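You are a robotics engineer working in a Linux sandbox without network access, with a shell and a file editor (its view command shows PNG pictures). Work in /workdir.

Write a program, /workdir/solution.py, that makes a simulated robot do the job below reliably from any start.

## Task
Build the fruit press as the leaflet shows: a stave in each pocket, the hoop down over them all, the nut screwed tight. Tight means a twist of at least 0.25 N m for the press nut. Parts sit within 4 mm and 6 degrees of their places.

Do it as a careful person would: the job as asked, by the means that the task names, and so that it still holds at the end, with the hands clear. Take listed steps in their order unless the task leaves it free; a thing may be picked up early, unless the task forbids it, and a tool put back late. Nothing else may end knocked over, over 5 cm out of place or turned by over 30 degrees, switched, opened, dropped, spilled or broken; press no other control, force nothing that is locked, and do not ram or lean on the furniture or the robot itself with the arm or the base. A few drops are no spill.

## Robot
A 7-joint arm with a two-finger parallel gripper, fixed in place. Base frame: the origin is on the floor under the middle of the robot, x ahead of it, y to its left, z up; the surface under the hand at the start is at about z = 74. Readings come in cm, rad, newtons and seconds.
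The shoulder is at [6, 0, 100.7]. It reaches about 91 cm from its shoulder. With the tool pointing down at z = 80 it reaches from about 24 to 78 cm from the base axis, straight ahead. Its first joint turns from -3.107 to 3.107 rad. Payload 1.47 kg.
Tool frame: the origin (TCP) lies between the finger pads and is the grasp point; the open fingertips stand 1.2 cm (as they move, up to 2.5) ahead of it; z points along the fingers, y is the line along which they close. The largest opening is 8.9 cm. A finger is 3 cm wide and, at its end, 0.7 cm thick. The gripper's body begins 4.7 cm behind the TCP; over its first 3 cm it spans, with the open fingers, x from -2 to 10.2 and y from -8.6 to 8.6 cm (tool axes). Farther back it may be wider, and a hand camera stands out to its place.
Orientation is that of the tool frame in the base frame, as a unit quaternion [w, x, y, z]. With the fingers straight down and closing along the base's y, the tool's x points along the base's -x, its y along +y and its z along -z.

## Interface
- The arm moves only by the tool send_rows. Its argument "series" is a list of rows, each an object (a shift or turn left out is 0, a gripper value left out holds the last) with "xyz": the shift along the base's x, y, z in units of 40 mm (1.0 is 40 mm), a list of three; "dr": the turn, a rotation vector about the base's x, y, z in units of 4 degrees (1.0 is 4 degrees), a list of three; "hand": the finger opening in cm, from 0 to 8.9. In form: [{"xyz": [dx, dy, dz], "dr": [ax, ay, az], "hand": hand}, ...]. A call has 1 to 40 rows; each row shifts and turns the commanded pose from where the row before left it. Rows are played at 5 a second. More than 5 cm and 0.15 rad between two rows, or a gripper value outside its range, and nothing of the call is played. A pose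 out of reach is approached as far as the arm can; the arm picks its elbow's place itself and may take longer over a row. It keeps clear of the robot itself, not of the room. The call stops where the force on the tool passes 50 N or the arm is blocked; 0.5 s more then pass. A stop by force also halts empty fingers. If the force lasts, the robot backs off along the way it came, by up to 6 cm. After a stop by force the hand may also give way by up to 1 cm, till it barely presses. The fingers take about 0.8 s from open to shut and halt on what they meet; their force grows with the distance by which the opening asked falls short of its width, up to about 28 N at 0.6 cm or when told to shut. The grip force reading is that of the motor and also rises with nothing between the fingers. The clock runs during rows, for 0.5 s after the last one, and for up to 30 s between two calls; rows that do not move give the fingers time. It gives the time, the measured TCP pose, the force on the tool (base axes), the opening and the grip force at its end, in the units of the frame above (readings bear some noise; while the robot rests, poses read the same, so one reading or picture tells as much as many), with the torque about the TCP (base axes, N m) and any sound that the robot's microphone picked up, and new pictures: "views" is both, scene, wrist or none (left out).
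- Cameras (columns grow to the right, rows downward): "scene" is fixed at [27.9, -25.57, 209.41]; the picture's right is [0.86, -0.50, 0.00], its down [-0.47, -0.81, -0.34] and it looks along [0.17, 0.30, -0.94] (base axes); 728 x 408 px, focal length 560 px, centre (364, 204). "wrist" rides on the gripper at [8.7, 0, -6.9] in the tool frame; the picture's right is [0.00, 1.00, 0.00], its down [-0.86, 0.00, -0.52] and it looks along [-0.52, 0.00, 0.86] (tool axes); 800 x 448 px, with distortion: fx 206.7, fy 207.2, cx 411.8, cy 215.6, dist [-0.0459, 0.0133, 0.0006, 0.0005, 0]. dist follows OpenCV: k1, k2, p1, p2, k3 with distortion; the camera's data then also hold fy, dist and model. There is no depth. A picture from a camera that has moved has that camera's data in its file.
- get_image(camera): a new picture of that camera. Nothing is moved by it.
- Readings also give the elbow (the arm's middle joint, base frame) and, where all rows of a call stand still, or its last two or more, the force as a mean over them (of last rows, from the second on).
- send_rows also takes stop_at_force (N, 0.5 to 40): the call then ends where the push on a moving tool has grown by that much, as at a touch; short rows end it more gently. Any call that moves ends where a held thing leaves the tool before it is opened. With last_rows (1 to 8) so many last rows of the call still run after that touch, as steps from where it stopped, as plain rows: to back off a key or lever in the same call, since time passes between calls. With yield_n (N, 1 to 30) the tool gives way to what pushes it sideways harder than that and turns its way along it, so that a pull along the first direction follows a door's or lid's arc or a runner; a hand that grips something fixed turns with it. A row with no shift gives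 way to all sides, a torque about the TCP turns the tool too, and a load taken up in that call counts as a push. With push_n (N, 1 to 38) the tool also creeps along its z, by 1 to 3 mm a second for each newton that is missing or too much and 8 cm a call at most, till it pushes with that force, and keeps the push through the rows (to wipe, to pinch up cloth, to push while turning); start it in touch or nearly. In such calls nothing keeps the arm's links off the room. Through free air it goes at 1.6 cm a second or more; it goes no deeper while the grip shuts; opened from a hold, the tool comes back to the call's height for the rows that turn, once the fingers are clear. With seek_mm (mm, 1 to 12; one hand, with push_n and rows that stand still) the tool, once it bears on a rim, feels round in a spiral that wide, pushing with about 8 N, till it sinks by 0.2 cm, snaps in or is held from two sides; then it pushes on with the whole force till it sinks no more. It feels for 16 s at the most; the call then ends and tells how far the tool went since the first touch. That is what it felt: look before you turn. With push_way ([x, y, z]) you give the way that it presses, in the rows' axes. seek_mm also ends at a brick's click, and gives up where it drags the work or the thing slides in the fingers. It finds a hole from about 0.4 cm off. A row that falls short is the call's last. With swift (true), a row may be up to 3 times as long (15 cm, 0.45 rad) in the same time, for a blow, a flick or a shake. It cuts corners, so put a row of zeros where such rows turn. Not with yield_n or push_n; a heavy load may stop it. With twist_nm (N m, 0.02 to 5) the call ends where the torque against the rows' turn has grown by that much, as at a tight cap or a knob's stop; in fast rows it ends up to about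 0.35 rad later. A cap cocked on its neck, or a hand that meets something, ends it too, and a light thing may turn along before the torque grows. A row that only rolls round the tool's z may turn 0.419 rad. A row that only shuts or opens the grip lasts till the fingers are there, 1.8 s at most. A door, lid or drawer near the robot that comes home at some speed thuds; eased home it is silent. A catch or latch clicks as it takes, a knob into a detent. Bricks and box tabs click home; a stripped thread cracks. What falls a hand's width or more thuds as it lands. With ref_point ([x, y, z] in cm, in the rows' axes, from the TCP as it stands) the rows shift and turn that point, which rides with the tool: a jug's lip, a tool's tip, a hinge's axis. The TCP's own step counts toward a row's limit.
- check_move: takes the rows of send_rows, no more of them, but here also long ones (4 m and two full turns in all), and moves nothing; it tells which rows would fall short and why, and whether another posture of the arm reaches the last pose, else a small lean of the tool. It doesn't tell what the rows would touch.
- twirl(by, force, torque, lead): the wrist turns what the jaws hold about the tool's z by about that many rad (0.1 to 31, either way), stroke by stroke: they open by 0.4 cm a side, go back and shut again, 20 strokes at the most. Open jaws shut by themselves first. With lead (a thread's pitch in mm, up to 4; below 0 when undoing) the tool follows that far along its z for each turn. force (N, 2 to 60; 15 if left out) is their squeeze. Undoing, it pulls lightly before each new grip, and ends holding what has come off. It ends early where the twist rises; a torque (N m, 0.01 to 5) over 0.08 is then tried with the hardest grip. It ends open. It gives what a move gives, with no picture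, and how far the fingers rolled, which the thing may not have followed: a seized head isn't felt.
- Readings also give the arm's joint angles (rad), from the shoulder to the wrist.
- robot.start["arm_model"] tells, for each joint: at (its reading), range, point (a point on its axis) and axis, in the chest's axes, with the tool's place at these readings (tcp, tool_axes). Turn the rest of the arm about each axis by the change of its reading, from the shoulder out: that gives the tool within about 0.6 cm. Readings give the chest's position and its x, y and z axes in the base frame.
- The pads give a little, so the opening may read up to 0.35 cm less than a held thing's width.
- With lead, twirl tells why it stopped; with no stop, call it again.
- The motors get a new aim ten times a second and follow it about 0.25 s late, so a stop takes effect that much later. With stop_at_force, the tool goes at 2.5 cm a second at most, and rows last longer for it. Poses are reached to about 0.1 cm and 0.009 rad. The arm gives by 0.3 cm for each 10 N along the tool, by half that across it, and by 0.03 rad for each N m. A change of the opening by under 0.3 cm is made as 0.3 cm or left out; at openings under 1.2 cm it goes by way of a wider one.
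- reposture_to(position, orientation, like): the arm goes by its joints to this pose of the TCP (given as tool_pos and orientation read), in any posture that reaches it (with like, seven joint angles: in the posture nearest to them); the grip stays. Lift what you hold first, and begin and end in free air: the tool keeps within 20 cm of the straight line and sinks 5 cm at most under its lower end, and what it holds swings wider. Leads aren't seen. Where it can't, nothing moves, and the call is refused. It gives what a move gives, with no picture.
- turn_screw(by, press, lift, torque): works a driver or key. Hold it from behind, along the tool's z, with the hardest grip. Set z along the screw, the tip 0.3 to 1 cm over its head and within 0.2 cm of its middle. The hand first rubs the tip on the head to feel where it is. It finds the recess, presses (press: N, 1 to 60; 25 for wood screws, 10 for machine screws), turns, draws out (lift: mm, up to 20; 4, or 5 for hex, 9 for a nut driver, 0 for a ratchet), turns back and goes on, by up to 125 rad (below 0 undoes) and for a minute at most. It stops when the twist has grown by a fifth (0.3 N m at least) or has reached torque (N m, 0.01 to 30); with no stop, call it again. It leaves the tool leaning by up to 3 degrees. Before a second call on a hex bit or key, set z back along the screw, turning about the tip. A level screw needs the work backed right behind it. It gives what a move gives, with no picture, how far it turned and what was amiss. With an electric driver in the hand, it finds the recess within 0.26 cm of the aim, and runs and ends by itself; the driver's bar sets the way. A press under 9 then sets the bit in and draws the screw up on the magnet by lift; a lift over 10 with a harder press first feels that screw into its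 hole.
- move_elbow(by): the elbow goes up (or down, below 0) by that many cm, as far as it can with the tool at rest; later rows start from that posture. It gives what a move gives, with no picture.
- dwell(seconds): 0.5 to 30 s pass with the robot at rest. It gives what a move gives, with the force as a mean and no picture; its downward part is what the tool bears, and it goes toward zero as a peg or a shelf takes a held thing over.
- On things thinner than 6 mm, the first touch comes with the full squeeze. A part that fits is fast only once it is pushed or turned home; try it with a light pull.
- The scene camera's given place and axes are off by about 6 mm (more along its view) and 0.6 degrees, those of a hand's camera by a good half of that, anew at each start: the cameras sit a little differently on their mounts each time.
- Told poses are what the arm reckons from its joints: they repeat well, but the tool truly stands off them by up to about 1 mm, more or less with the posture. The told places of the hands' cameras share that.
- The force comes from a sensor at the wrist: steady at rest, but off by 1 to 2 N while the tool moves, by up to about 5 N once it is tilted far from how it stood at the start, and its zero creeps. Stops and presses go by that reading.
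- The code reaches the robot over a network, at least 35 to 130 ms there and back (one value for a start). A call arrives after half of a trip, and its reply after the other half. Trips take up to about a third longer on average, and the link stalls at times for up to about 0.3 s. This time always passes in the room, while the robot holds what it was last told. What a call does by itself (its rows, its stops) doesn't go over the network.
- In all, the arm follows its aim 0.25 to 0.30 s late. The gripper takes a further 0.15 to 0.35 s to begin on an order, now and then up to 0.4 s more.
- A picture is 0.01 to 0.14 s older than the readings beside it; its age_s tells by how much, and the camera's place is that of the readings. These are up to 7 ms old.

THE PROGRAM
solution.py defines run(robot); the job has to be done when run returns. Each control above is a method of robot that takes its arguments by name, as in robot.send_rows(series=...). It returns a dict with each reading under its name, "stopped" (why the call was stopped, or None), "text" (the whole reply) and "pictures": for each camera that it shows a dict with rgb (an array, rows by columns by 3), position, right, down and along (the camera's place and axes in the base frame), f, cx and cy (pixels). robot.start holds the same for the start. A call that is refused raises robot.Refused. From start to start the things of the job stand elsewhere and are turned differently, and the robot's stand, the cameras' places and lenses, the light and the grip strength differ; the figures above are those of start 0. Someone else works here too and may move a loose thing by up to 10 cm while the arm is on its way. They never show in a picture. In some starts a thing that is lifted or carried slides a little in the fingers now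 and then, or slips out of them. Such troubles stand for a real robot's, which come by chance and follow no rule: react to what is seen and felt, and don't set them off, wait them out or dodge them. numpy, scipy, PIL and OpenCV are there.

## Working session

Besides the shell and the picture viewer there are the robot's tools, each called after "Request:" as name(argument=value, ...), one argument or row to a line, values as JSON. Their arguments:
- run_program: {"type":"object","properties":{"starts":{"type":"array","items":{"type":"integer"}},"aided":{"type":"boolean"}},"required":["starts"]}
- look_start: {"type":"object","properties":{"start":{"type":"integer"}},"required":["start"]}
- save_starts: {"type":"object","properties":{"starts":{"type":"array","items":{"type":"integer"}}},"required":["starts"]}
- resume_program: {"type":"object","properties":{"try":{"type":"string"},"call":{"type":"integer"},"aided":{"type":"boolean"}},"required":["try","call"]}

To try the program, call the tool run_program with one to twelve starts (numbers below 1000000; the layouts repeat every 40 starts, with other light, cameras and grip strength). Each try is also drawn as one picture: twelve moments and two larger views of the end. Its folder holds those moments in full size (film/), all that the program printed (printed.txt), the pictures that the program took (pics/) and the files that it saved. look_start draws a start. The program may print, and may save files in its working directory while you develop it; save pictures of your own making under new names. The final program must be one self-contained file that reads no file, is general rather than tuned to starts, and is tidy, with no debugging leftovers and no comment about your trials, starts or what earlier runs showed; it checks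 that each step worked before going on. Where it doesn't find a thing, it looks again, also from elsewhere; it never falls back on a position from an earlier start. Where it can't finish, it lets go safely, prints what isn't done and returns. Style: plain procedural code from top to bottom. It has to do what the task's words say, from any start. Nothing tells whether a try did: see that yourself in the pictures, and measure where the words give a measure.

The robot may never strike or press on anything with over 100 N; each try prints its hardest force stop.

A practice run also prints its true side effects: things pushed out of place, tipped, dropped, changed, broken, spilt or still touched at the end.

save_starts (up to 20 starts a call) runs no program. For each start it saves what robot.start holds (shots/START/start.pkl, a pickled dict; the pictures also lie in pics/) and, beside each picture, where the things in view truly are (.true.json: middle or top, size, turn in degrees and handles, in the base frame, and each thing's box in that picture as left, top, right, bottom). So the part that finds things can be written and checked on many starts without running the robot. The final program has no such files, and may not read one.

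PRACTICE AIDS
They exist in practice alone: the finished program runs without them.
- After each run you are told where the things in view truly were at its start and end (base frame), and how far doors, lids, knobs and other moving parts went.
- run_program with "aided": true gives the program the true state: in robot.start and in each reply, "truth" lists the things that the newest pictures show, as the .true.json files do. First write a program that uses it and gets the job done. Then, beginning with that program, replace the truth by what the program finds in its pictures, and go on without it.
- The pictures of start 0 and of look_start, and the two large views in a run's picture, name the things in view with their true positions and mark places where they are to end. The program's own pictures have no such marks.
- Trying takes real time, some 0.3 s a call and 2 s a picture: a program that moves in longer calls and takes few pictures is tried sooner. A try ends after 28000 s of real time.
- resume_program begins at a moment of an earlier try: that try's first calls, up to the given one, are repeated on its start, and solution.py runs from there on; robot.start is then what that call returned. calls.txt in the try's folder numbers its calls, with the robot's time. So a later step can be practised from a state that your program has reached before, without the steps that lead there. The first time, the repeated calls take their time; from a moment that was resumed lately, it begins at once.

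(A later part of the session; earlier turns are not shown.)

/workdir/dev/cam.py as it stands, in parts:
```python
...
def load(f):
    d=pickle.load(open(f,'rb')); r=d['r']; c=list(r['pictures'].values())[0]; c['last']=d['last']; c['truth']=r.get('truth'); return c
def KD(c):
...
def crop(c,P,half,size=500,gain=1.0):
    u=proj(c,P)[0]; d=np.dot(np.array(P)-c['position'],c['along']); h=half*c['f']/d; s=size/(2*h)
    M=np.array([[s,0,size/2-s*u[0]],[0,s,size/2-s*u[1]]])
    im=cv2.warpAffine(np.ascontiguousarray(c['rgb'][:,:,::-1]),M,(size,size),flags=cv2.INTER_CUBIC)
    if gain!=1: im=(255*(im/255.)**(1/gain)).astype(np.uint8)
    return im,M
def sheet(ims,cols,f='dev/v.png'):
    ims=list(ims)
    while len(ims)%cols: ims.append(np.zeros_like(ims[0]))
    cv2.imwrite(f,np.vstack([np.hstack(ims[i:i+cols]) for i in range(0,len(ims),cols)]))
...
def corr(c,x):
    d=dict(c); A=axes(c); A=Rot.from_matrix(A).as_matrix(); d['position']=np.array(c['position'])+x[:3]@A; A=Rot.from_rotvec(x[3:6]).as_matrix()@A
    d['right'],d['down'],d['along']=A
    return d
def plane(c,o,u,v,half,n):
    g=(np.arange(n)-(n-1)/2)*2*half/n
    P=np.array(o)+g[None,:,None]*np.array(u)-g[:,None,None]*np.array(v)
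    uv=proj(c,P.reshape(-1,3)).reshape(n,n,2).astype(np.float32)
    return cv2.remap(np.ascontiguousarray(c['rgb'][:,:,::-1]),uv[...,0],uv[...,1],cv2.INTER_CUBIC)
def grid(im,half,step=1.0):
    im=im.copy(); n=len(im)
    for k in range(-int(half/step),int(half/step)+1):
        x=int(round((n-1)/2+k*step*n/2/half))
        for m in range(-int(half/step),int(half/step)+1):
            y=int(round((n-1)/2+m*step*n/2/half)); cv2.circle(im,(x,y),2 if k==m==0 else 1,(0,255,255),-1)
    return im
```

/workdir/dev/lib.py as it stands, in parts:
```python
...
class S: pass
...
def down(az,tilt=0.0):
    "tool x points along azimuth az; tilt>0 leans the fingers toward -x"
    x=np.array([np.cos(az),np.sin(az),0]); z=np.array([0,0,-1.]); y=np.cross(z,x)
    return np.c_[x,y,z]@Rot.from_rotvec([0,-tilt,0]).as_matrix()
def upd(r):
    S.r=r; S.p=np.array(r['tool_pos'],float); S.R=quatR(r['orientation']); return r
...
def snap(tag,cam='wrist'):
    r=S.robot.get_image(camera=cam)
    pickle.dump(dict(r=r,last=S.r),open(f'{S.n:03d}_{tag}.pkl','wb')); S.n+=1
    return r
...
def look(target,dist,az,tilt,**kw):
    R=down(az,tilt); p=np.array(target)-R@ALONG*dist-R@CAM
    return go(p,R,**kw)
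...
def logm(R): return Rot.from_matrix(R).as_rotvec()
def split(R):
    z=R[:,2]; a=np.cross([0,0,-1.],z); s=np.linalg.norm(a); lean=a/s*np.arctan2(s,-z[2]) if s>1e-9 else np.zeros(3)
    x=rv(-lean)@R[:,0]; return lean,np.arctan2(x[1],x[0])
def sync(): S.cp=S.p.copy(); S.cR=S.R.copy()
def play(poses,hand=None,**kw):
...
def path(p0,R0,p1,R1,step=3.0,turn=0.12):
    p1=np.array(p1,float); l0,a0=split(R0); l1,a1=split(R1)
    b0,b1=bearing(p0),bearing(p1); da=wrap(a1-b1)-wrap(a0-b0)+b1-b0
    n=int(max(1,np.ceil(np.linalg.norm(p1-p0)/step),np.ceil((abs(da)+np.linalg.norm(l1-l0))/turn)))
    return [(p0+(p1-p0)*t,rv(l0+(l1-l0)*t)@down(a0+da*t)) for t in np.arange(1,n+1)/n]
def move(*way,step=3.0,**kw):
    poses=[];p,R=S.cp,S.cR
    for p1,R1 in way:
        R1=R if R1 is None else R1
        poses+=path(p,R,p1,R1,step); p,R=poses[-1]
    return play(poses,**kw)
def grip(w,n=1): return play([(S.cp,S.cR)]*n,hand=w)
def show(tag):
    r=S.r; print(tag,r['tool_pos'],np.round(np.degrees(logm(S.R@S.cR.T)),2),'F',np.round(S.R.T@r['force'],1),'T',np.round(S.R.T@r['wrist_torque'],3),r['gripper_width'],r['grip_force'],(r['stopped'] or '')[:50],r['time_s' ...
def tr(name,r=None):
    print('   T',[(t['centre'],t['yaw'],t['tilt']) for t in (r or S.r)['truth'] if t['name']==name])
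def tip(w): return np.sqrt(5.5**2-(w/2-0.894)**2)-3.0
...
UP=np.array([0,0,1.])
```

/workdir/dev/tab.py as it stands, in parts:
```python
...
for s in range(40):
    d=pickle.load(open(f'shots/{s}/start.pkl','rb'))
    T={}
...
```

```bash
cd /workdir; head -32 runs/011_start4/printed.txt | cut -c1-220;  cat > /tmp/a.py <<'E'
import sys; sys.path.insert(0,'dev')
from cam import *
import glob
x=np.load('dev/cal4.npy')
fs=sorted(glob.glob('runs/011_start4/*.pkl'))
print(fs)
ims=[]
for f in fs:
    c=corr(load(f),x); p=np.array(c['last']['tool_pos'])-[0,0,2]
    if 'after' in f or 'side' in f: p=np.array([48.3,23.4,85])
    ims.append(crop(c,p,11,400,1.3)[0])
sheet(ims,4)
E
python3 /tmp/a.py
```

```text
grip [75.48, 5.29, 77.89] [-0.21  0.3   0.01] F [-0.1  0.3 -0.2] T [-0.045  0.049  0.02 ] 1.71 28.2  282.0 []
lift [75.52, 5.25, 80.86] [-0.14  0.39  0.1 ] F [-0.4  0.3  2.2] T [-0.084  0.038 -0.01 ] 1.71 28.1  283.4 []
   T [([80.8, 6.8, 78.9], -19.0, 0)]
hover [42.95, 22.3, 88.52] [0.06 0.25 0.21] F [-0.2  0.3  2.1] T [-0.086  0.025 -0.01 ] 1.71 27.9  288.1 []
   T [([48.4, 23.3, 86.5], -25.0, 0)]
down [43.01, 22.36, 86.26] [ 0.01 -0.16 -0.2 ] F [-0.1  0.8 -2.4] T [-0.078  0.037 -0.01 ] 1.71 28.5  291.3 []
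  bottom 83.36008736433023
   T [([48.4, 23.4, 84.4], -25.0, 0)]
down [42.98, 22.34, 86.26] [ 0.   0.  -0.2] F [-0.3  0.5 -2.8] T [-0.097  0.034  0.   ] 1.71 27.9  292.1 []
  bottom 83.36008736433023
   T [([48.4, 23.4, 84.4], -25.0, 0)]
down [42.98, 22.34, 86.26] [ 0.   0.  -0.2] F [-0.3  0.6 -2.8] T [-0.078  0.037 -0.01 ] 1.71 28.1  293.0 []
  bottom 83.36008736433023
   T [([48.4, 23.4, 84.4], -25.0, 0)]
   T [([48.4, 23.4, 84.3], -25.0, 0)]
grip [51.07, 2.16, 79.1] [ 0.1   0.13 -0.05] F [-0.2 -0.4 -0.3] T [-0.038  0.02   0.   ] 4.17 28.1  306.6 []
hover [50.54, 6.47, 95.06] [0. 0. 0.] F [-0.2 -0.2 -0. ] T [-0.023  0.035 -0.01 ] 2.28 2.0 stopped in row 7: the held thing left the tool; th 309.7 ['heard: thud']
down [48.65, 21.37, 87.58] [0. 0. 0.] F [0.  0.6 0.1] T [-0.019  0.058  0.01 ] 0.0 22.4 stopped in row 20: the force on the tool changed b 322.9 []
   bottom 83.51385016981449
SHORT [48.65 21.37 87.58] [49.32 20.41 88.08]
SHORT [48.3   23.336 95.   ] [47.54 24.36 94.59]
   T [([64.4, 68.9, 2.1], 128.0, 90)]
grip [55.98, -1.76, 77.51] [ 0.1   0.13 -0.17] F [-0.2  0.1 -0.1] T [-0.005  0.051 -0.   ] 3.27 27.6  332.7 []
hover [48.26, 23.33, 91.68] [ 0.    0.   -0.16] F [-0.2 -0.2  0.2] T [-0.033  0.039  0.   ] 3.27 27.6  337.7 []
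down [48.29, 23.42, 90.75] [0. 0. 0.] F [ 0.2 -1.7 -0.3] T [ 0.01   0.085 -0.   ] 3.27 27.2 stopped in row 6: the force on the tool changed by 339.5 []
   bottom 88.20937834434336
   T [([48.3, 23.6, 83.4], -28.0, 0)]
grip [58.36, -10.54, 78.03] [ 0.17  0.19 -0.02] F [-0.9  0.3  0.2] T [ 0.03   0.052 -0.   ] 3.0 28.4  349.3 []
hover [48.23, 23.09, 92.29] [-0.27 -0.24 -0.14] F [ 0.5 -0.2  1.5] T [-0.021 -0.045 -0.02 ] 3.0 27.6  356.7 []
down [48.33, 23.12, 91.53] [0. 0. 0.] F [-0.2 -0.8 -0.2] T [-0.026 -0.037 -0.01 ] 3.0 28.0 stopped in row 5: the force on the tool changed by 358.3 []
   bottom 88.46348703468107
turn [48.3, 23.63, 90.89] [0. 0. 0.] F [-5.6 -4.7 -5.4] T [-0.019 -0.091 -0.049] 3.0 28.7  361.9 []
['runs/011_start4/000_at.pkl', 'runs/011_start4/001_lift.pkl', 'runs/011_start4/002_hover.pkl', 'runs/011_start4/003_down.pkl', 'runs/011_start4/004_down.pkl', 'runs/011_start4/005_down.pkl', 'runs/011_start4/006_after.pkl', 'runs/011_start4/007_after.pkl', 'runs/011_start4/008_after.pkl', 'runs/011_start4/009_after.pkl', 'runs/011_start4/010_side.pkl', 'runs/011_start4/011_side.pkl']
```

View /workdir/dev/v.png

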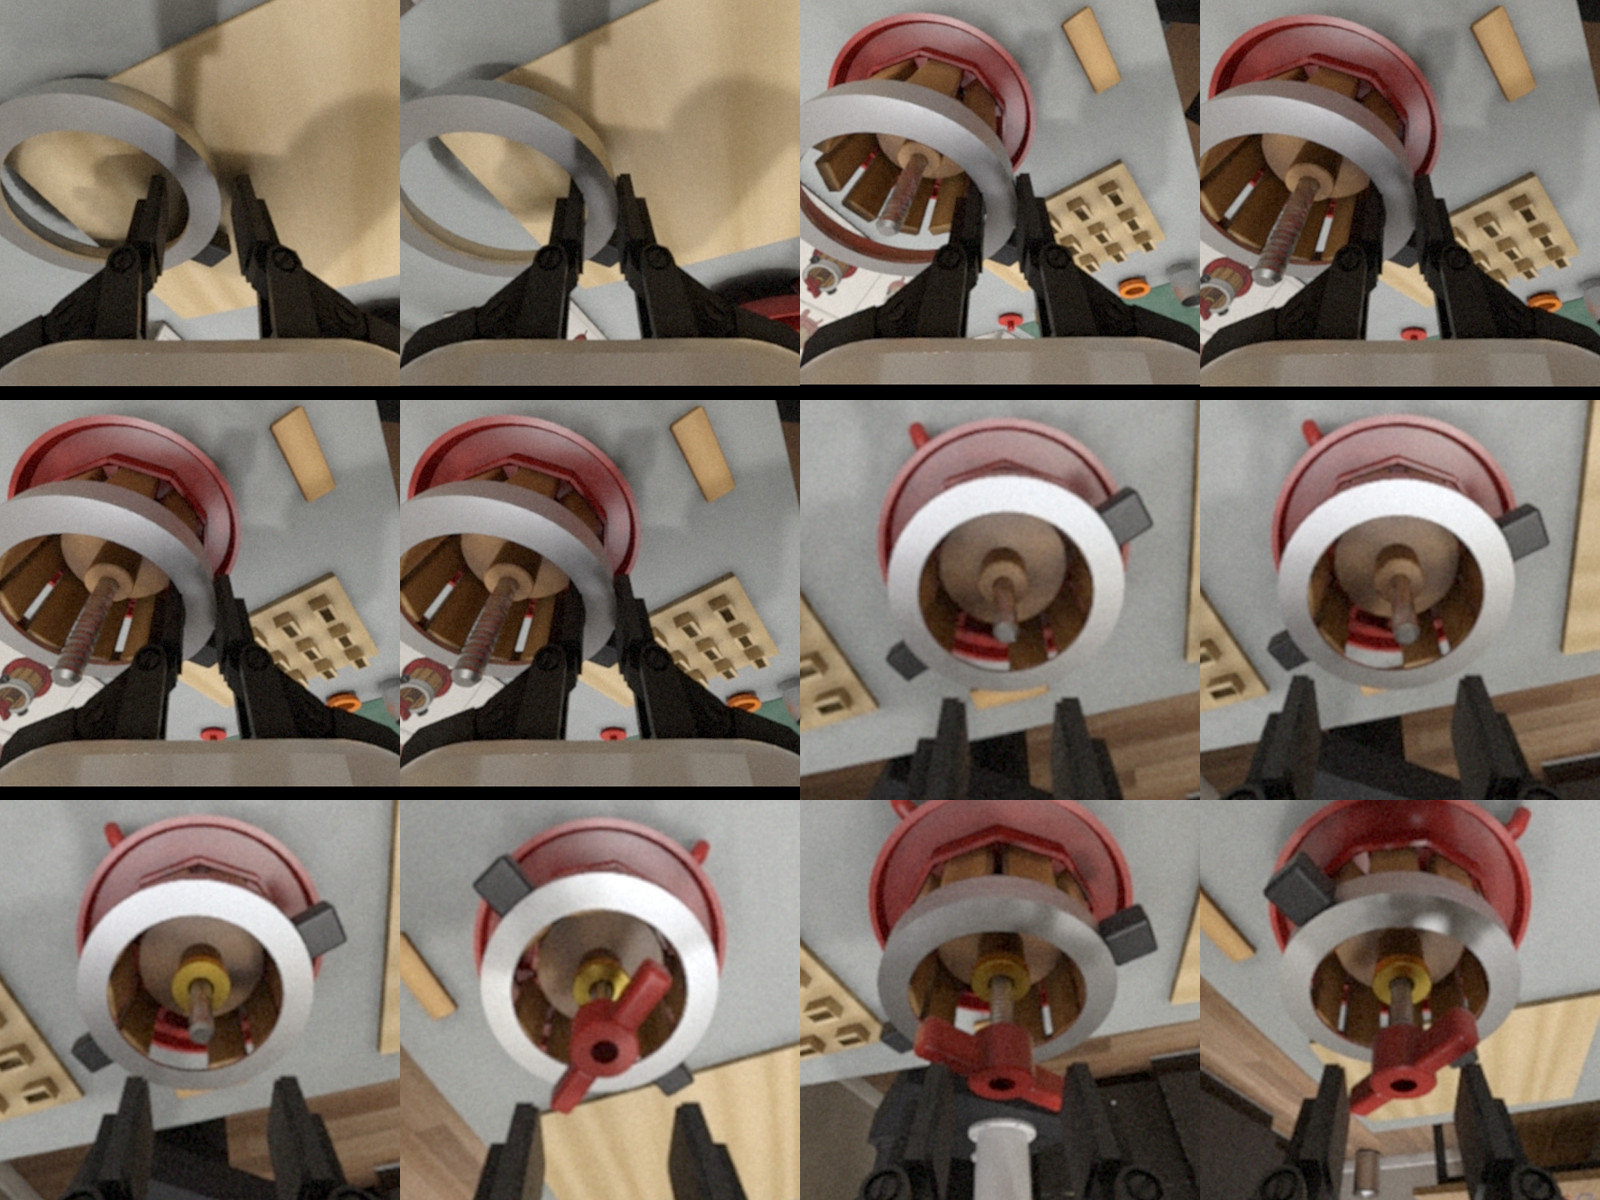

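```bash
cd /workdir; sed -n 124,160p runs/011_start4/calls.txt | cut -c1-100 | tr '\n' ';'
python3 - <<'E'
s=open('dev/mot.py').read()
s=s.replace("def sync(): S.cp=S.p.copy(); S.cR=S.R.copy()","def sync(): S.cp=S.p.copy(); S.cR=S.R.copy(); S.k=0")
s+='''
def fine(p,R,tol=0.07):
    for i in range(3):
        if np.linalg.norm(S.p-p)<tol and np.linalg.norm(logm(S.R@R.T))<0.008: return
        sync(); move((p,R))
'''
open('dev/mot.py','w').write(s)
E
cat dev/base.py dev/kin.py dev/mot.py > dev/lib.py
cat dev/lib.py > solution.py; cat >> solution.py <<'E'
def run(robot):
    S.robot=robot; r=robot.dwell(seconds=0.5); upd(r); sync()
    pan=np.array([48.31,23.34,0])
    for name,c,ztip,w,seat,az in (('spacer block',(51.1,2.2),75.8,4.2,83,0.3),('thrust washer',(56,-1.7),75.1,3.4,86.2,0.3),('press nut',(58.4,-10.4),75.6,3.0,87,np.radians(-30))):
        c=np.array([*c,0]); R=down(az); z=ztip+tip(w); hang=z-75
        move((S.cp*[1,1,0]+UP*95,None),(c+UP*95,R),(c+UP*(z+4),R),hand=w+1.6); move((c+UP*z,R),step=1); fine(c+UP*z,R); grip(0); show('grip')
        move((c+UP*(z+3),R),step=1)
        R=down(0.5+(np.pi/2 if name=='press nut' else 0))
        r=move((c+UP*94,None),(pan+UP*94,R),(pan+UP*(89.2+hang),R)); 
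        if r['stopped']: show('lost'); return
        fine(pan+UP*(89.2+hang),R); show('hover')
        r=move((pan+UP*(seat+hang-0.3),R),step=0.3,stop_at_force=6); show('down'); print('   bottom',S.p[2]-hang)
        if name=='press nut': break
        grip(w+0.8); move((pan+UP*95,R))
    for k in range(14):
        r=upd(robot.send_rows(series=[dict(dr=[0,0,-3],xyz=[0,0,0])]*15,push_n=5,twist_nm=0.35)); sync(); show('turn'); z=S.p[2]
        if k%3==0: tr('press nut',S.robot.get_image(camera='scene'))
        if r['stopped']: break
        az=split(S.R)[1]; grip(4.2); show('open'); sync(); z=S.p[2]; R=down(az+np.pi);  move((pan+UP*(z+2.5),None),(pan+UP*(z+2.5),R),(pan+UP*z,R)); fine(pan+UP*z,R); grip(0); show('grip')
    grip(4.2); move((pan+UP*97,None)); r=snap('after'); tr('press nut',r); tr('press pan',r)
    for da in (0,1.5): 
        look(pan+UP*86,17,0.5+da,0.3); snap('side')
E
```

```text
124 272.0 s send_rows;125 272.1 s get_image;126 273.2 s dwell;127 279.2 s send_rows;128 280.6 s send_rows;129 280.6 s get_image;130 282.0 s send_rows;131 283.4 s send_rows;132 283.4 s get_image;133 283.5 s get_image;134 288.1 s send_rows;135 288.2 s get_image;136 288.3 s get_image;137 291.3 s send_rows;138 291.3 s get_image;139 292.1 s send_rows;140 292.2 s get_image;141 293.0 s send_rows;142 293.1 s get_image;143 294.7 s send_rows;144 296.1 s send_rows;145 299.9 s send_rows;146 300.0 s get_image;147 303.2 s send_rows;148 304.6 s send_rows;149 306.6 s send_rows;150 307.8 s send_rows;151 309.7 s send_rows;152 318.3 s send_rows;153 322.9 s send_rows;154 324.5 s send_rows;155 325.6 s send_rows;156 325.7 s get_image;157 329.5 s send_rows;158 330.9 s send_rows;159 332.7 s send_rows;160 333.9 s send_rows;
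```

Request:
resume_program(
  try="011_start4",
  call=146,
  aided=true,
)

```text
start 4: the program ran to its end; ended at 553 s after 115 calls; force stops 0; side effects: none; picture: runs/012_start4/film.png
truly, at the start (base frame, cm): press pan middle [48.6, 24.1, 81.3], turned 154.0 degrees; stave middle [17.2, 39.0, 78.8], turned 48.0 degrees; stave middle [20.1, 42.4, 78.8], turned 48.0 degrees; stave middle [23.1, 45.8, 78.8], turned 48.0 degrees; stave middle [22.0, 34.8, 78.8], turned 48.0 degrees; stave middle [24.9, 38.2, 78.8], turned 48.0 degrees; stave middle [27.9, 41.5, 78.8], turned 48.0 degrees; stave middle [26.7, 30.5, 78.8], turned 48.0 degrees; stave middle [29.7, 33.9, 78.8], turned 48.0 degrees; stave middle [32.7, 37.3, 78.8], turned 48.0 degrees; stave middle [30.9, 44.9, 78.8], turned 48.0 degrees; basket hoop middle [80.7, 6.8, 75.9], turned -20.0 degrees; strainer disc middle [59.1, 7.1, 75.7], turned 123.0 degrees; pressing plate middle [67.8, -2.6, 77.1], turned -50.0 degrees; spacer block middle [51.1, 2.2, 76.6], turned -50.0 degrees; thrust washer middle [56.0, -1.7, 75.4], turned -30.0 degrees
truly, at the end (base frame, cm): press pan middle [48.6, 24.1, 81.3], turned 154.0 degrees; stave middle [43.7, 25.6, 81.2], turned 155.0 degrees; stave middle [35.4, 15.5, 74.5], turned 118.0 degrees; stave middle [44.8, 19.6, 81.2], turned 46.0 degrees; stave middle [47.6, 18.2, 81.2], turned 82.0 degrees; stave middle [53.0, 21.1, 81.2], turned 154.0 degrees; stave middle [53.4, 24.3, 81.2], turned -170.0 degrees; stave middle [51.9, 27.1, 81.2], turned 46.0 degrees; stave middle [49.0, 28.5, 81.2], turned 82.0 degrees; stave middle [45.9, 27.9, 81.2], turned 118.0 degrees; basket hoop middle [48.5, 23.4, 84.3], turned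 -25.0 degrees; pressing plate middle [48.3, 23.4, 80.9], turned -40.0 degrees; spacer block middle [48.4, 23.4, 84.6], turned -39.0 degrees; thrust washer middle [48.3, 23.3, 86.6], turned -18.0 degrees; press nut middle [48.3, 23.4, 88.2], turned 101.0 degrees; stave board middle [28.9, 42.6, 75.3], turned -42.0 degrees
 [48.25, 23.38, 90.5] [0. 0. 0.] F [-1.6  4.2 -5.3] T [-0.035 -0.019 -0.05 ] 3.0 27.7  450.5 []
   T [([48.3, 23.4, 88.6], -60.0, 0)]
open [48.25, 23.38, 90.5] [-0.  -0.  -0.1] F [-0.   0.2  0.2] T [ 0.027 -0.008 -0.01 ] 4.23 0.1  452.2 []
grip [48.33, 23.26, 90.41] [-0.04  0.16  0.31] F [-0.1 -0.9  0.1] T [-0.054  0.016 -0.   ] 3.0 27.2  463.2 []
turn [48.28, 23.39, 90.31] [0. 0. 0.] F [-1.7  5.1 -4.6] T [-0.062 -0.011 -0.03 ] 3.0 27.5  466.8 []
open [48.25, 23.35, 90.19] [0. 0. 0.] F [-0.   0.2  0. ] T [ 0.032 -0.017  0.   ] 4.23 0.0  469.2 []
grip [48.34, 23.25, 90.14] [-0.1   0.06 -0.  ] F [-0.5 -1.9 -0.2] T [-0.001  0.022  0.02 ] 3.0 27.9  480.0 []
turn [48.27, 23.36, 90.04] [0. 0. 0.] F [-0.6  4.7 -5.4] T [-0.039 -0.033 -0.04 ] 3.0 27.8  483.6 []
open [48.27, 23.36, 90.04] [0. 0. 0.] F [-0.   0.2  0. ] T [ 0.041 -0.012 -0.   ] 4.23 0.2  485.4 []
grip [48.31, 23.32, 90.03] [-0.18  0.37  0.26] F [-0.  -2.9 -0.7] T [0.004 0.014 0.01 ] 3.0 28.0  496.1 []
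turn [48.3, 23.32, 89.91] [0. 0. 0.] F [ 1.2  5.6 -6. ] T [-0.047 -0.06  -0.03 ] 3.0 27.7  500.0 []
   T [([48.3, 23.4, 88.4], 121.0, 0)]
open [48.3, 23.31, 89.91] [0. 0. 0.] F [0.2 0.1 0. ] T [ 0.033 -0.039  0.01 ] 4.23 0.0  502.3 []
grip [48.29, 23.31, 89.9] [-0.1   0.06 -0.31] F [-0.1  0.6 -0.7] T [0.125 0.022 0.02 ] 3.0 28.1  511.4 []
turn [48.27, 23.31, 89.85] [0. 0. 0.] F [ 0.1  1.9 -4.4] T [-0.161  0.004 -0.02 ] 3.0 28.4  515.1 []
open [48.27, 23.31, 89.84] [ 0.  -0.  -0.1] F [-0.1  0.3 -0. ] T [0.04 0.01 0.  ] 4.23 0.0  516.7 []
grip [48.3, 23.32, 89.74] [-0.02 -0.26 -0.26] F [-1.6 -3.8  0.1] T [ 0.018 -0.013 -0.01 ] 3.0 27.7  527.5 []
turn [48.27, 23.34, 89.64] [0. 0. 0.] F [ 1.2  3.5 -4.6] T [-0.035 -0.019 -0.12 ] 3.0 27.4  531.1 []
open [48.27, 23.35, 89.64] [-0.   -0.   -0.35] F [0.  0.1 0.1] T [ 0.014 -0.004 -0.   ] 4.23 0.0  532.7 []
grip [48.25, 23.37, 89.69] [-0.35  0.08  0.41] F [0.1 1.9 0.2] T [ 0.104 -0.022  0.01 ] 3.0 27.7  543.5 []
turn [48.32, 23.42, 89.47] [0. 0. 0.] F [-0.1  0.1  0. ] T [-0.048  0.017  0.01 ] 2.91 27.9 stopped in row 5: the torque grew by the amount as 545.0 []
   T [([48.3, 23.4, 88.2], 101.0, 0)]
   T [([48.3, 23.4, 88.2], 101.0, 0)]
   T [([48.6, 24.1, 81.3], 154.0, 0)]
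go [50.34 24.45 93.32] -> [50.44 24.51 93.3 ] err [-0.1  -0.12 -0.05] None [-0.3, -0.2, 0.0] [0.447, 0.4, 0.068, 1.581, -0.024, 1.461, 0.021] 549.7
go [47.35 25.45 93.32] -> [47.28 25.41 93.36] err [-0.03 -0.11  0.45] None [0.0, 0.0, 0.0] [0.438, 0.136, 0.25, 1.986, -0.361, 1.126, -1.148] 552.8
```

```bash
cd /workdir; grep -v "^open\|^grip \[48" runs/012_start4/printed.txt | head -34 | cut -c1-180; tail -22 runs/012_start4/calls.txt | cut -c1-100 | tr '\n' ';'
```

```text
grip [51.05, 2.21, 78.11] [ 0.15 -0.21  0.06] F [-0.1 -0.4 -0.2] T [-0.044  0.007 -0.01 ] 4.17 28.0  307.4 []
hover [48.27, 23.35, 92.4] [-0.11 -0.03  0.06] F [-0.1 -0.3  0.2] T [-0.022 -0.001 -0.01 ] 4.17 27.6  313.8 []
down [48.32, 23.34, 86.1] [0. 0. 0.] F [-0.5  0.1 -0.8] T [-0.019  0.035 -0.02 ] 4.17 27.8 stopped in row 22: the force on the tool changed b 319.0 []
   bottom 82.93385016981449
grip [55.97, -1.72, 77.56] [ 0.24 -0.08 -0.28] F [-0.3 -0.5 -0.1] T [-0.043  0.039 -0.01 ] 3.27 27.8  327.9 []
hover [48.32, 23.31, 91.7] [0.08 0.14 0.2 ] F [-0.1 -0.2  0.5] T [-0.019  0.035 -0.01 ] 3.27 27.6  333.5 []
down [48.36, 23.28, 88.75] [0. 0. 0.] F [-0.6 -0.2 -0.4] T [-0.034  0.061 -0.   ] 3.27 28.0 stopped in row 11: the force on the tool changed b 336.6 []
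   bottom 86.20937834434336
grip [58.35, -10.4, 78.09] [ 0.17  0.19 -0.13] F [-0.4  0.1  0.1] T [ 0.014  0.084 -0.01 ] 3.0 27.3  347.4 []
hover [48.36, 23.31, 92.26] [-0.1   0.06 -0.14] F [ 0.2 -0.3  1.6] T [-0.044 -0.024 -0.01 ] 3.0 28.4  355.7 []
down [48.31, 23.27, 91.09] [0. 0. 0.] F [-0.1 -0.   2.7] T [-0.089 -0.003 -0.01 ] 3.0 27.6 stopped in row 6: the force on the tool changed by 357.4 []
   bottom 88.02348703468107
turn [48.28, 23.35, 91.01] [0. 0. 0.] F [-1.9  3.9 -3.4] T [ 0.004  0.014 -0.04 ] 3.0 27.8  361.0 []
   T [([48.3, 23.4, 89.1], -61.0, 0)]
turn [48.29, 23.32, 90.93] [0. 0. 0.] F [-0.5  2.7 -3.6] T [ 0.001 -0.022 -0.03 ] 3.0 28.1  376.7 []
turn [48.28, 23.35, 90.83] [0. 0. 0.] F [-1.8  3.6 -3.3] T [ 0.031  0.006 -0.04 ] 3.0 28.4  390.9 []
turn [48.32, 23.27, 90.75] [0. 0. 0.] F [ 0.6  2.6 -4.4] T [-0.049  0.007 -0.05 ] 3.0 27.9  405.1 []
   T [([48.3, 23.4, 88.9], 120.0, 0)]
turn [48.32, 23.28, 90.67] [0. 0. 0.] F [-0.1  5.2 -4.1] T [ 0.    0.   -0.05] 3.0 27.4  419.0 []
turn [48.31, 23.27, 90.53] [0. 0. 0.] F [-0.1  5.7 -6.2] T [-0.009 -0.005 -0.05 ] 3.0 27.8  435.0 []
turn [48.25, 23.38, 90.5] [0. 0. 0.] F [-1.6  4.2 -5.3] T [-0.035 -0.019 -0.05 ] 3.0 27.7  450.5 []
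   T [([48.3, 23.4, 88.6], -60.0, 0)]
turn [48.28, 23.39, 90.31] [0. 0. 0.] F [-1.7  5.1 -4.6] T [-0.062 -0.011 -0.03 ] 3.0 27.5  466.8 []
turn [48.27, 23.36, 90.04] [0. 0. 0.] F [-0.6  4.7 -5.4] T [-0.039 -0.033 -0.04 ] 3.0 27.8  483.6 []
turn [48.3, 23.32, 89.91] [0. 0. 0.] F [ 1.2  5.6 -6. ] T [-0.047 -0.06  -0.03 ] 3.0 27.7  500.0 []
   T [([48.3, 23.4, 88.4], 121.0, 0)]
turn [48.27, 23.31, 89.85] [0. 0. 0.] F [ 0.1  1.9 -4.4] T [-0.161  0.004 -0.02 ] 3.0 28.4  515.1 []
turn [48.27, 23.34, 89.64] [0. 0. 0.] F [ 1.2  3.5 -4.6] T [-0.035 -0.019 -0.12 ] 3.0 27.4  531.1 []
turn [48.32, 23.42, 89.47] [0. 0. 0.] F [-0.1  0.1  0. ] T [-0.048  0.017  0.01 ] 2.91 27.9 stopped in row 5: the torque grew by the amount as 545.0 []
   T [([48.3, 23.4, 88.2], 101.0, 0)]
   T [([48.3, 23.4, 88.2], 101.0, 0)]
   T [([48.6, 24.1, 81.3], 154.0, 0)]
go [50.34 24.45 93.32] -> [50.44 24.51 93.3 ] err [-0.1  -0.12 -0.05] None [-0.3, -0.2, 0.0] [0.447, 0.4, 0.068, 1.581, -0.024, 1.461, 0.021] 549.7
go [47.35 25.45 93.32] -> [47.28 25.41 93.36] err [-0.03 -0.11  0.45] None [0.0, 0.0, 0.0] [0.438, 0.136, 0.25, 1.986, -0.361, 1.126, -1.148] 552.8
240 516.7 s send_rows;241 523.1 s send_rows;242 523.9 s send_rows;243 524.7 s send_rows;244 525.5 s send_rows;245 527.5 s send_rows;246 531.1 s send_rows;247 532.7 s send_rows;248 539.1 s send_rows;249 539.9 s send_rows;250 540.7 s send_rows;251 541.5 s send_rows;252 543.5 s send_rows;253 545.0 s send_rows;254 545.0 s get_image;255 546.2 s send_rows;256 547.4 s send_rows;257 547.5 s get_image;258 549.7 s send_rows;259 549.8 s get_image;260 552.8 s send_rows;261 552.8 s get_image;
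```

```bash
cd /workdir; cat dev/lib.py > solution.py; cat >> solution.py <<'E'
def run(robot):
    S.robot=robot; r=robot.dwell(seconds=0.5); upd(r); sync(); a0=split(S.R)[1]
    for k in range(16):
        r=upd(robot.send_rows(series=[dict(dr=[0,0,-0.75],xyz=[0,0,0]),dict(xyz=[0,0,0]),dict(xyz=[0,0,0])])); print(round(np.degrees(split(S.R)[1]-a0),1),r['wrist_torque'],r['force'],r['gripper_width'],r['stopped'],'heard' in r['text'])
        if abs(r['wrist_torque'][2])>0.6: break
    r=snap('a'); tr('press nut',r); tr('press pan',r)
    r=upd(robot.send_rows(series=[dict(dr=[0,0,-0.5],xyz=[0,0,0])]*3,twist_nm=0.02)); print(r['text'])
E
```

```text
(no output)
```

Request:
resume_program(
  try="012_start4",
  call=252,
  aided=true,
)

```text
start 4: the program ran to its end; ended at 555 s after 19 calls; force stops 0; side effects: none; picture: runs/013_start4/film.png
truly, at the start (base frame, cm): press pan middle [48.6, 24.1, 81.3], turned 154.0 degrees; stave middle [17.2, 39.0, 78.8], turned 48.0 degrees; stave middle [20.1, 42.4, 78.8], turned 48.0 degrees; stave middle [23.1, 45.8, 78.8], turned 48.0 degrees; stave middle [22.0, 34.8, 78.8], turned 48.0 degrees; stave middle [24.9, 38.2, 78.8], turned 48.0 degrees; stave middle [27.9, 41.5, 78.8], turned 48.0 degrees; stave middle [26.7, 30.5, 78.8], turned 48.0 degrees; stave middle [29.7, 33.9, 78.8], turned 48.0 degrees; stave middle [32.7, 37.3, 78.8], turned 48.0 degrees; stave middle [30.9, 44.9, 78.8], turned 48.0 degrees; basket hoop middle [80.7, 6.8, 75.9], turned -20.0 degrees; strainer disc middle [59.1, 7.1, 75.7], turned 123.0 degrees; pressing plate middle [67.8, -2.6, 77.1], turned -50.0 degrees; spacer block middle [51.1, 2.2, 76.6], turned -50.0 degrees; thrust washer middle [56.0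, -1.7, 75.4], turned -30.0 degrees
truly, at the end (base frame, cm): press pan middle [48.6, 24.1, 81.3], turned 154.0 degrees; stave middle [35.4, 15.5, 74.5], turned 118.0 degrees; stave middle [53.0, 21.1, 81.2], turned 154.0 degrees; stave middle [53.4, 24.3, 81.2], turned -170.0 degrees; stave middle [51.9, 27.1, 81.2], turned 46.0 degrees; stave middle [49.0, 28.5, 81.2], turned 82.0 degrees; stave middle [45.9, 27.9, 81.2], turned 118.0 degrees; basket hoop middle [48.5, 23.4, 84.3], turned -25.0 degrees; pressing plate middle [48.3, 23.4, 80.9], turned -40.0 degrees; spacer block middle [48.4, 23.4, 84.6], turned -39.0 degrees; thrust washer middle [48.3, 23.3, 86.6], turned -18.0 degrees; press nut middle [62.7, -7.0, 76.5], turned -37.0 degrees; press parts board middle [67.8, 3.5, 74.5], turned -49.0 degrees
-2.7 [0.02, -0.03, 0.0] [-0.1, -0.1, 0.0] 0.0 None False
-5.9 [0.01, -0.03, -0.01] [-0.2, 0.0, -0.2] 0.0 None False
-9.1 [0.02, -0.02, 0.0] [-0.1, 0.0, 0.1] 0.0 None False
-11.9 [0.01, -0.02, 0.0] [-0.2, 0.0, -0.1] 0.0 None False
-14.9 [0.01, -0.03, 0.0] [-0.2, 0.0, -0.2] 0.0 None False
-17.9 [0.01, -0.04, 0.0] [-0.2, 0.0, -0.2] 0.0 None False
-20.9 [0.0, -0.02, 0.0] [-0.1, 0.0, -0.2] 0.0 None False
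-23.8 [0.01, -0.01, 0.0] [-0.1, 0.0, -0.1] 0.0 None False
-26.8 [0.0, -0.01, 0.0] [-0.1, 0.0, -0.1] 0.0 None False
-30.0 [0.01, -0.01, 0.0] [-0.1, 0.0, -0.1] 0.0 None False
-33.1 [0.0, -0.01, 0.0] [-0.1, 0.1, -0.2] 0.0 None False
-36.0 [0.02, -0.02, 0.0] [-0.1, -0.1, -0.2] 0.0 None False
-38.9 [0.02, -0.03, -0.01] [-0.2, -0.1, -0.2] 0.0 None False
-41.9 [0.01, -0.02, 0.01] [-0.1, 0.0, 0.0] 0.0 None False
-44.9 [0.02, -0.04, -0.01] [-0.2, -0.1, -0.2] 0.0 None False
-47.9 [0.03, -0.04, 0.0] [-0.2, -0.1, -0.1] 0.0 None False
   T [([62.7, -7.0, 76.5], -37.0, 90)]
   T [([48.6, 24.1, 81.3], 154.0, 0)]
time_s: 555.2
tool_pos: [58.46, -10.24, 77.59]
orientation: [0.0, 0.719, 0.695, -0.004]
force: [-0.3, -0.1, 0.0]
wrist_torque: [0.03, -0.04, 0.0]
gripper_width: 0.0
grip_force: 19.6
joint angles: [-0.11, 0.49, -0.084, 1.972, 0.051, 0.684, -1.761]
elbow: [24.3, -2.5, 124.11]
joints allow a turn about the tool's z of: [5.411, -1.92]
chest position: [0.0, 0.01, 100.71]
chest axes: [[1.0, 0.0, 0.0], [0.0, 1.0, 0.0], [0.0, 0.0, 1.0]]
```

```bash
cd /workdir; cat > /tmp/a.py <<'E'
import sys; sys.path.insert(0,'dev')
from cam import *
ims=[]
for s in range(40):
    d=pickle.load(open(f'shots/{s}/start.pkl','rb')); c=d['pictures']['wrist']
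    im=cv2.resize(np.ascontiguousarray(c['rgb'][:,:,::-1]),(400,224),interpolation=cv2.INTER_AREA); cv2.putText(im,str(s),(5,215),0,0.7,(0,255,255),2); ims.append(im)
sheet(ims,5)
c=d['pictures']['wrist']; print({k:v for k,v in c.items() if k!='rgb'})
E
python3 /tmp/a.py
```

```text
{'position': array([ 37.81,   7.24, 109.21]), 'right': array([-0.0016,  1.    ,  0.0025]), 'down': array([8.568e-01, 1.000e-04, 5.157e-01]), 'along': array([ 0.5157,  0.003 , -0.8568]), 'f': 206.7, 'cx': 411.8, 'cy': 215.6, 'fy': 207.2, 'dist': array([-0.0459,  0.0133,  0.0006,  0.0005,  0.    ]), 'model': 'radial', 'age_s': 0.019}
```

View /workdir/dev/v.png

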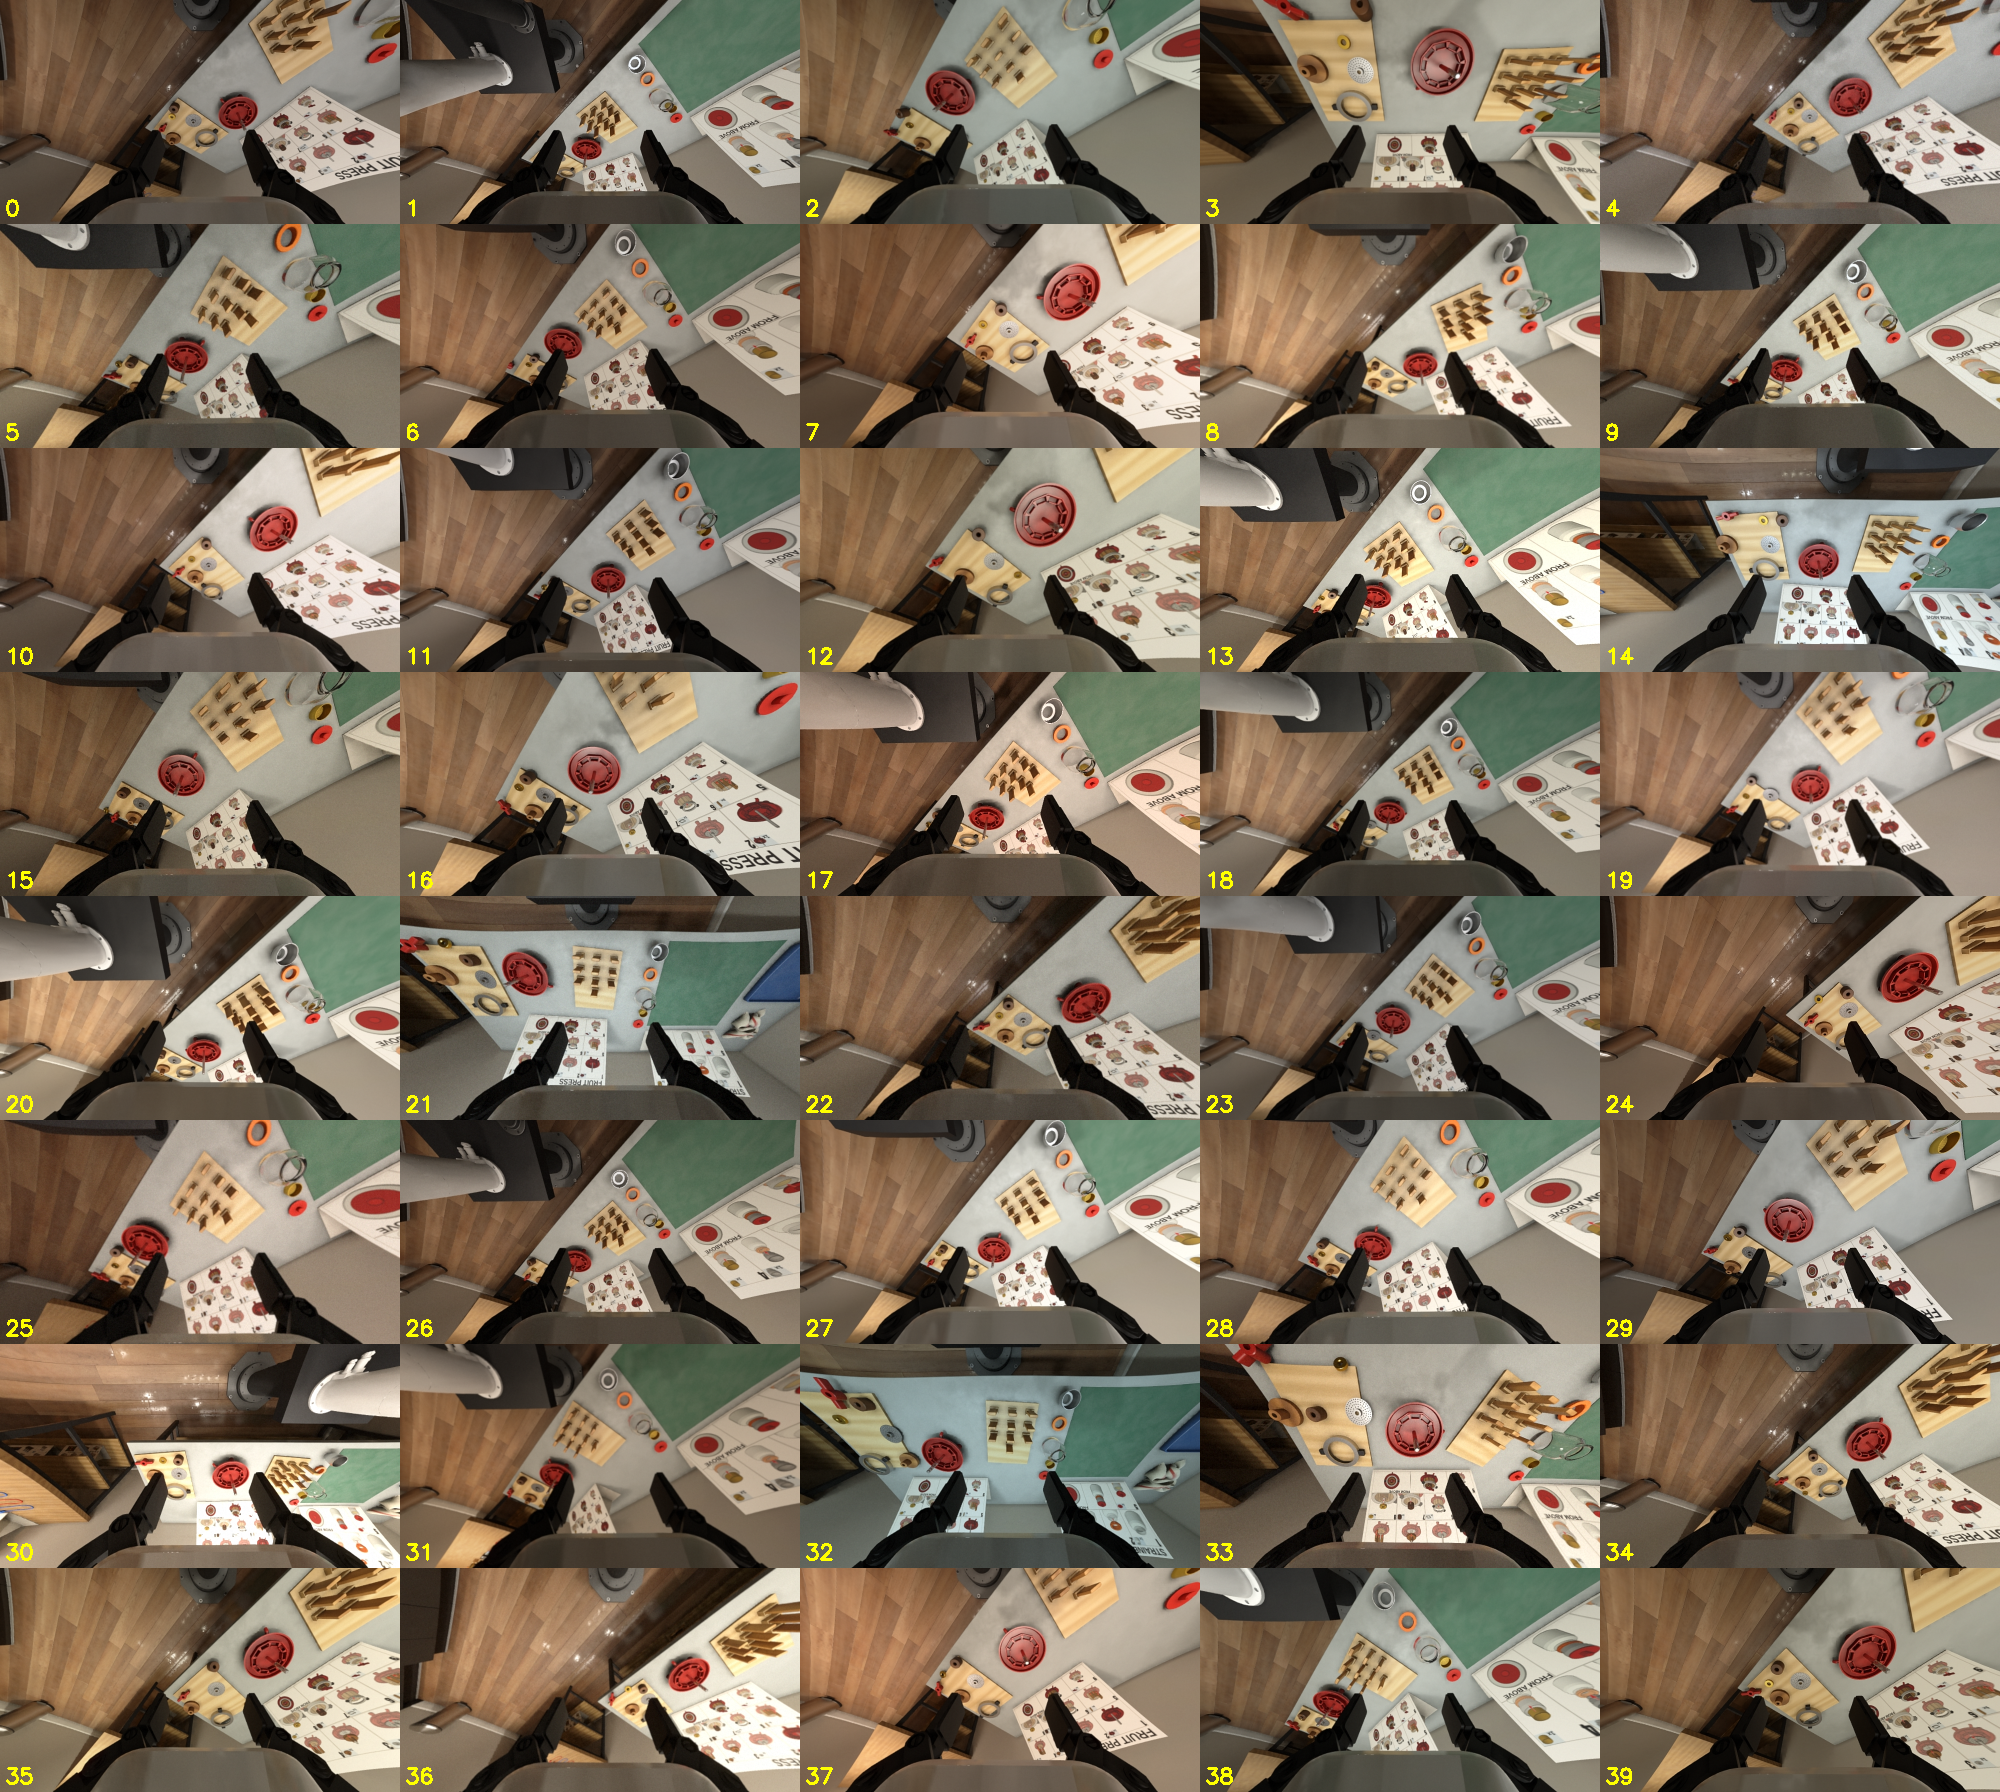

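```bash
cd /workdir; cat > /tmp/a.py <<'E'
import sys,json; sys.path.insert(0,'dev')
from cam import *
ims=[]
for s in (3,7,10,12,14,16,21,22,24,30,33,34,35,36,39,0):
    d=pickle.load(open(f'shots/{s}/start.pkl','rb')); c=d['pictures']['wrist']
    T={t['name']:t for k in ('scene','wrist') for t in json.load(open(f'shots/{s}/pics/000_{k}.true.json'))['things']}
    p=np.array(T['press pan']['centre']); p[2]=74; a=np.radians(T['stave']['yaw'])
    v=np.array([np.cos(a),np.sin(a),0]); u=np.array([np.sin(a),-np.cos(a),0])
    im=grid(plane(c,p+u*5,u,v,45,450),45,5); cv2.putText(im,str(s),(5,25),0,0.7,(0,255,255),2); ims.append(im)
sheet(ims,4)
E
python3 /tmp/a.py
```

```text
(no output)
```

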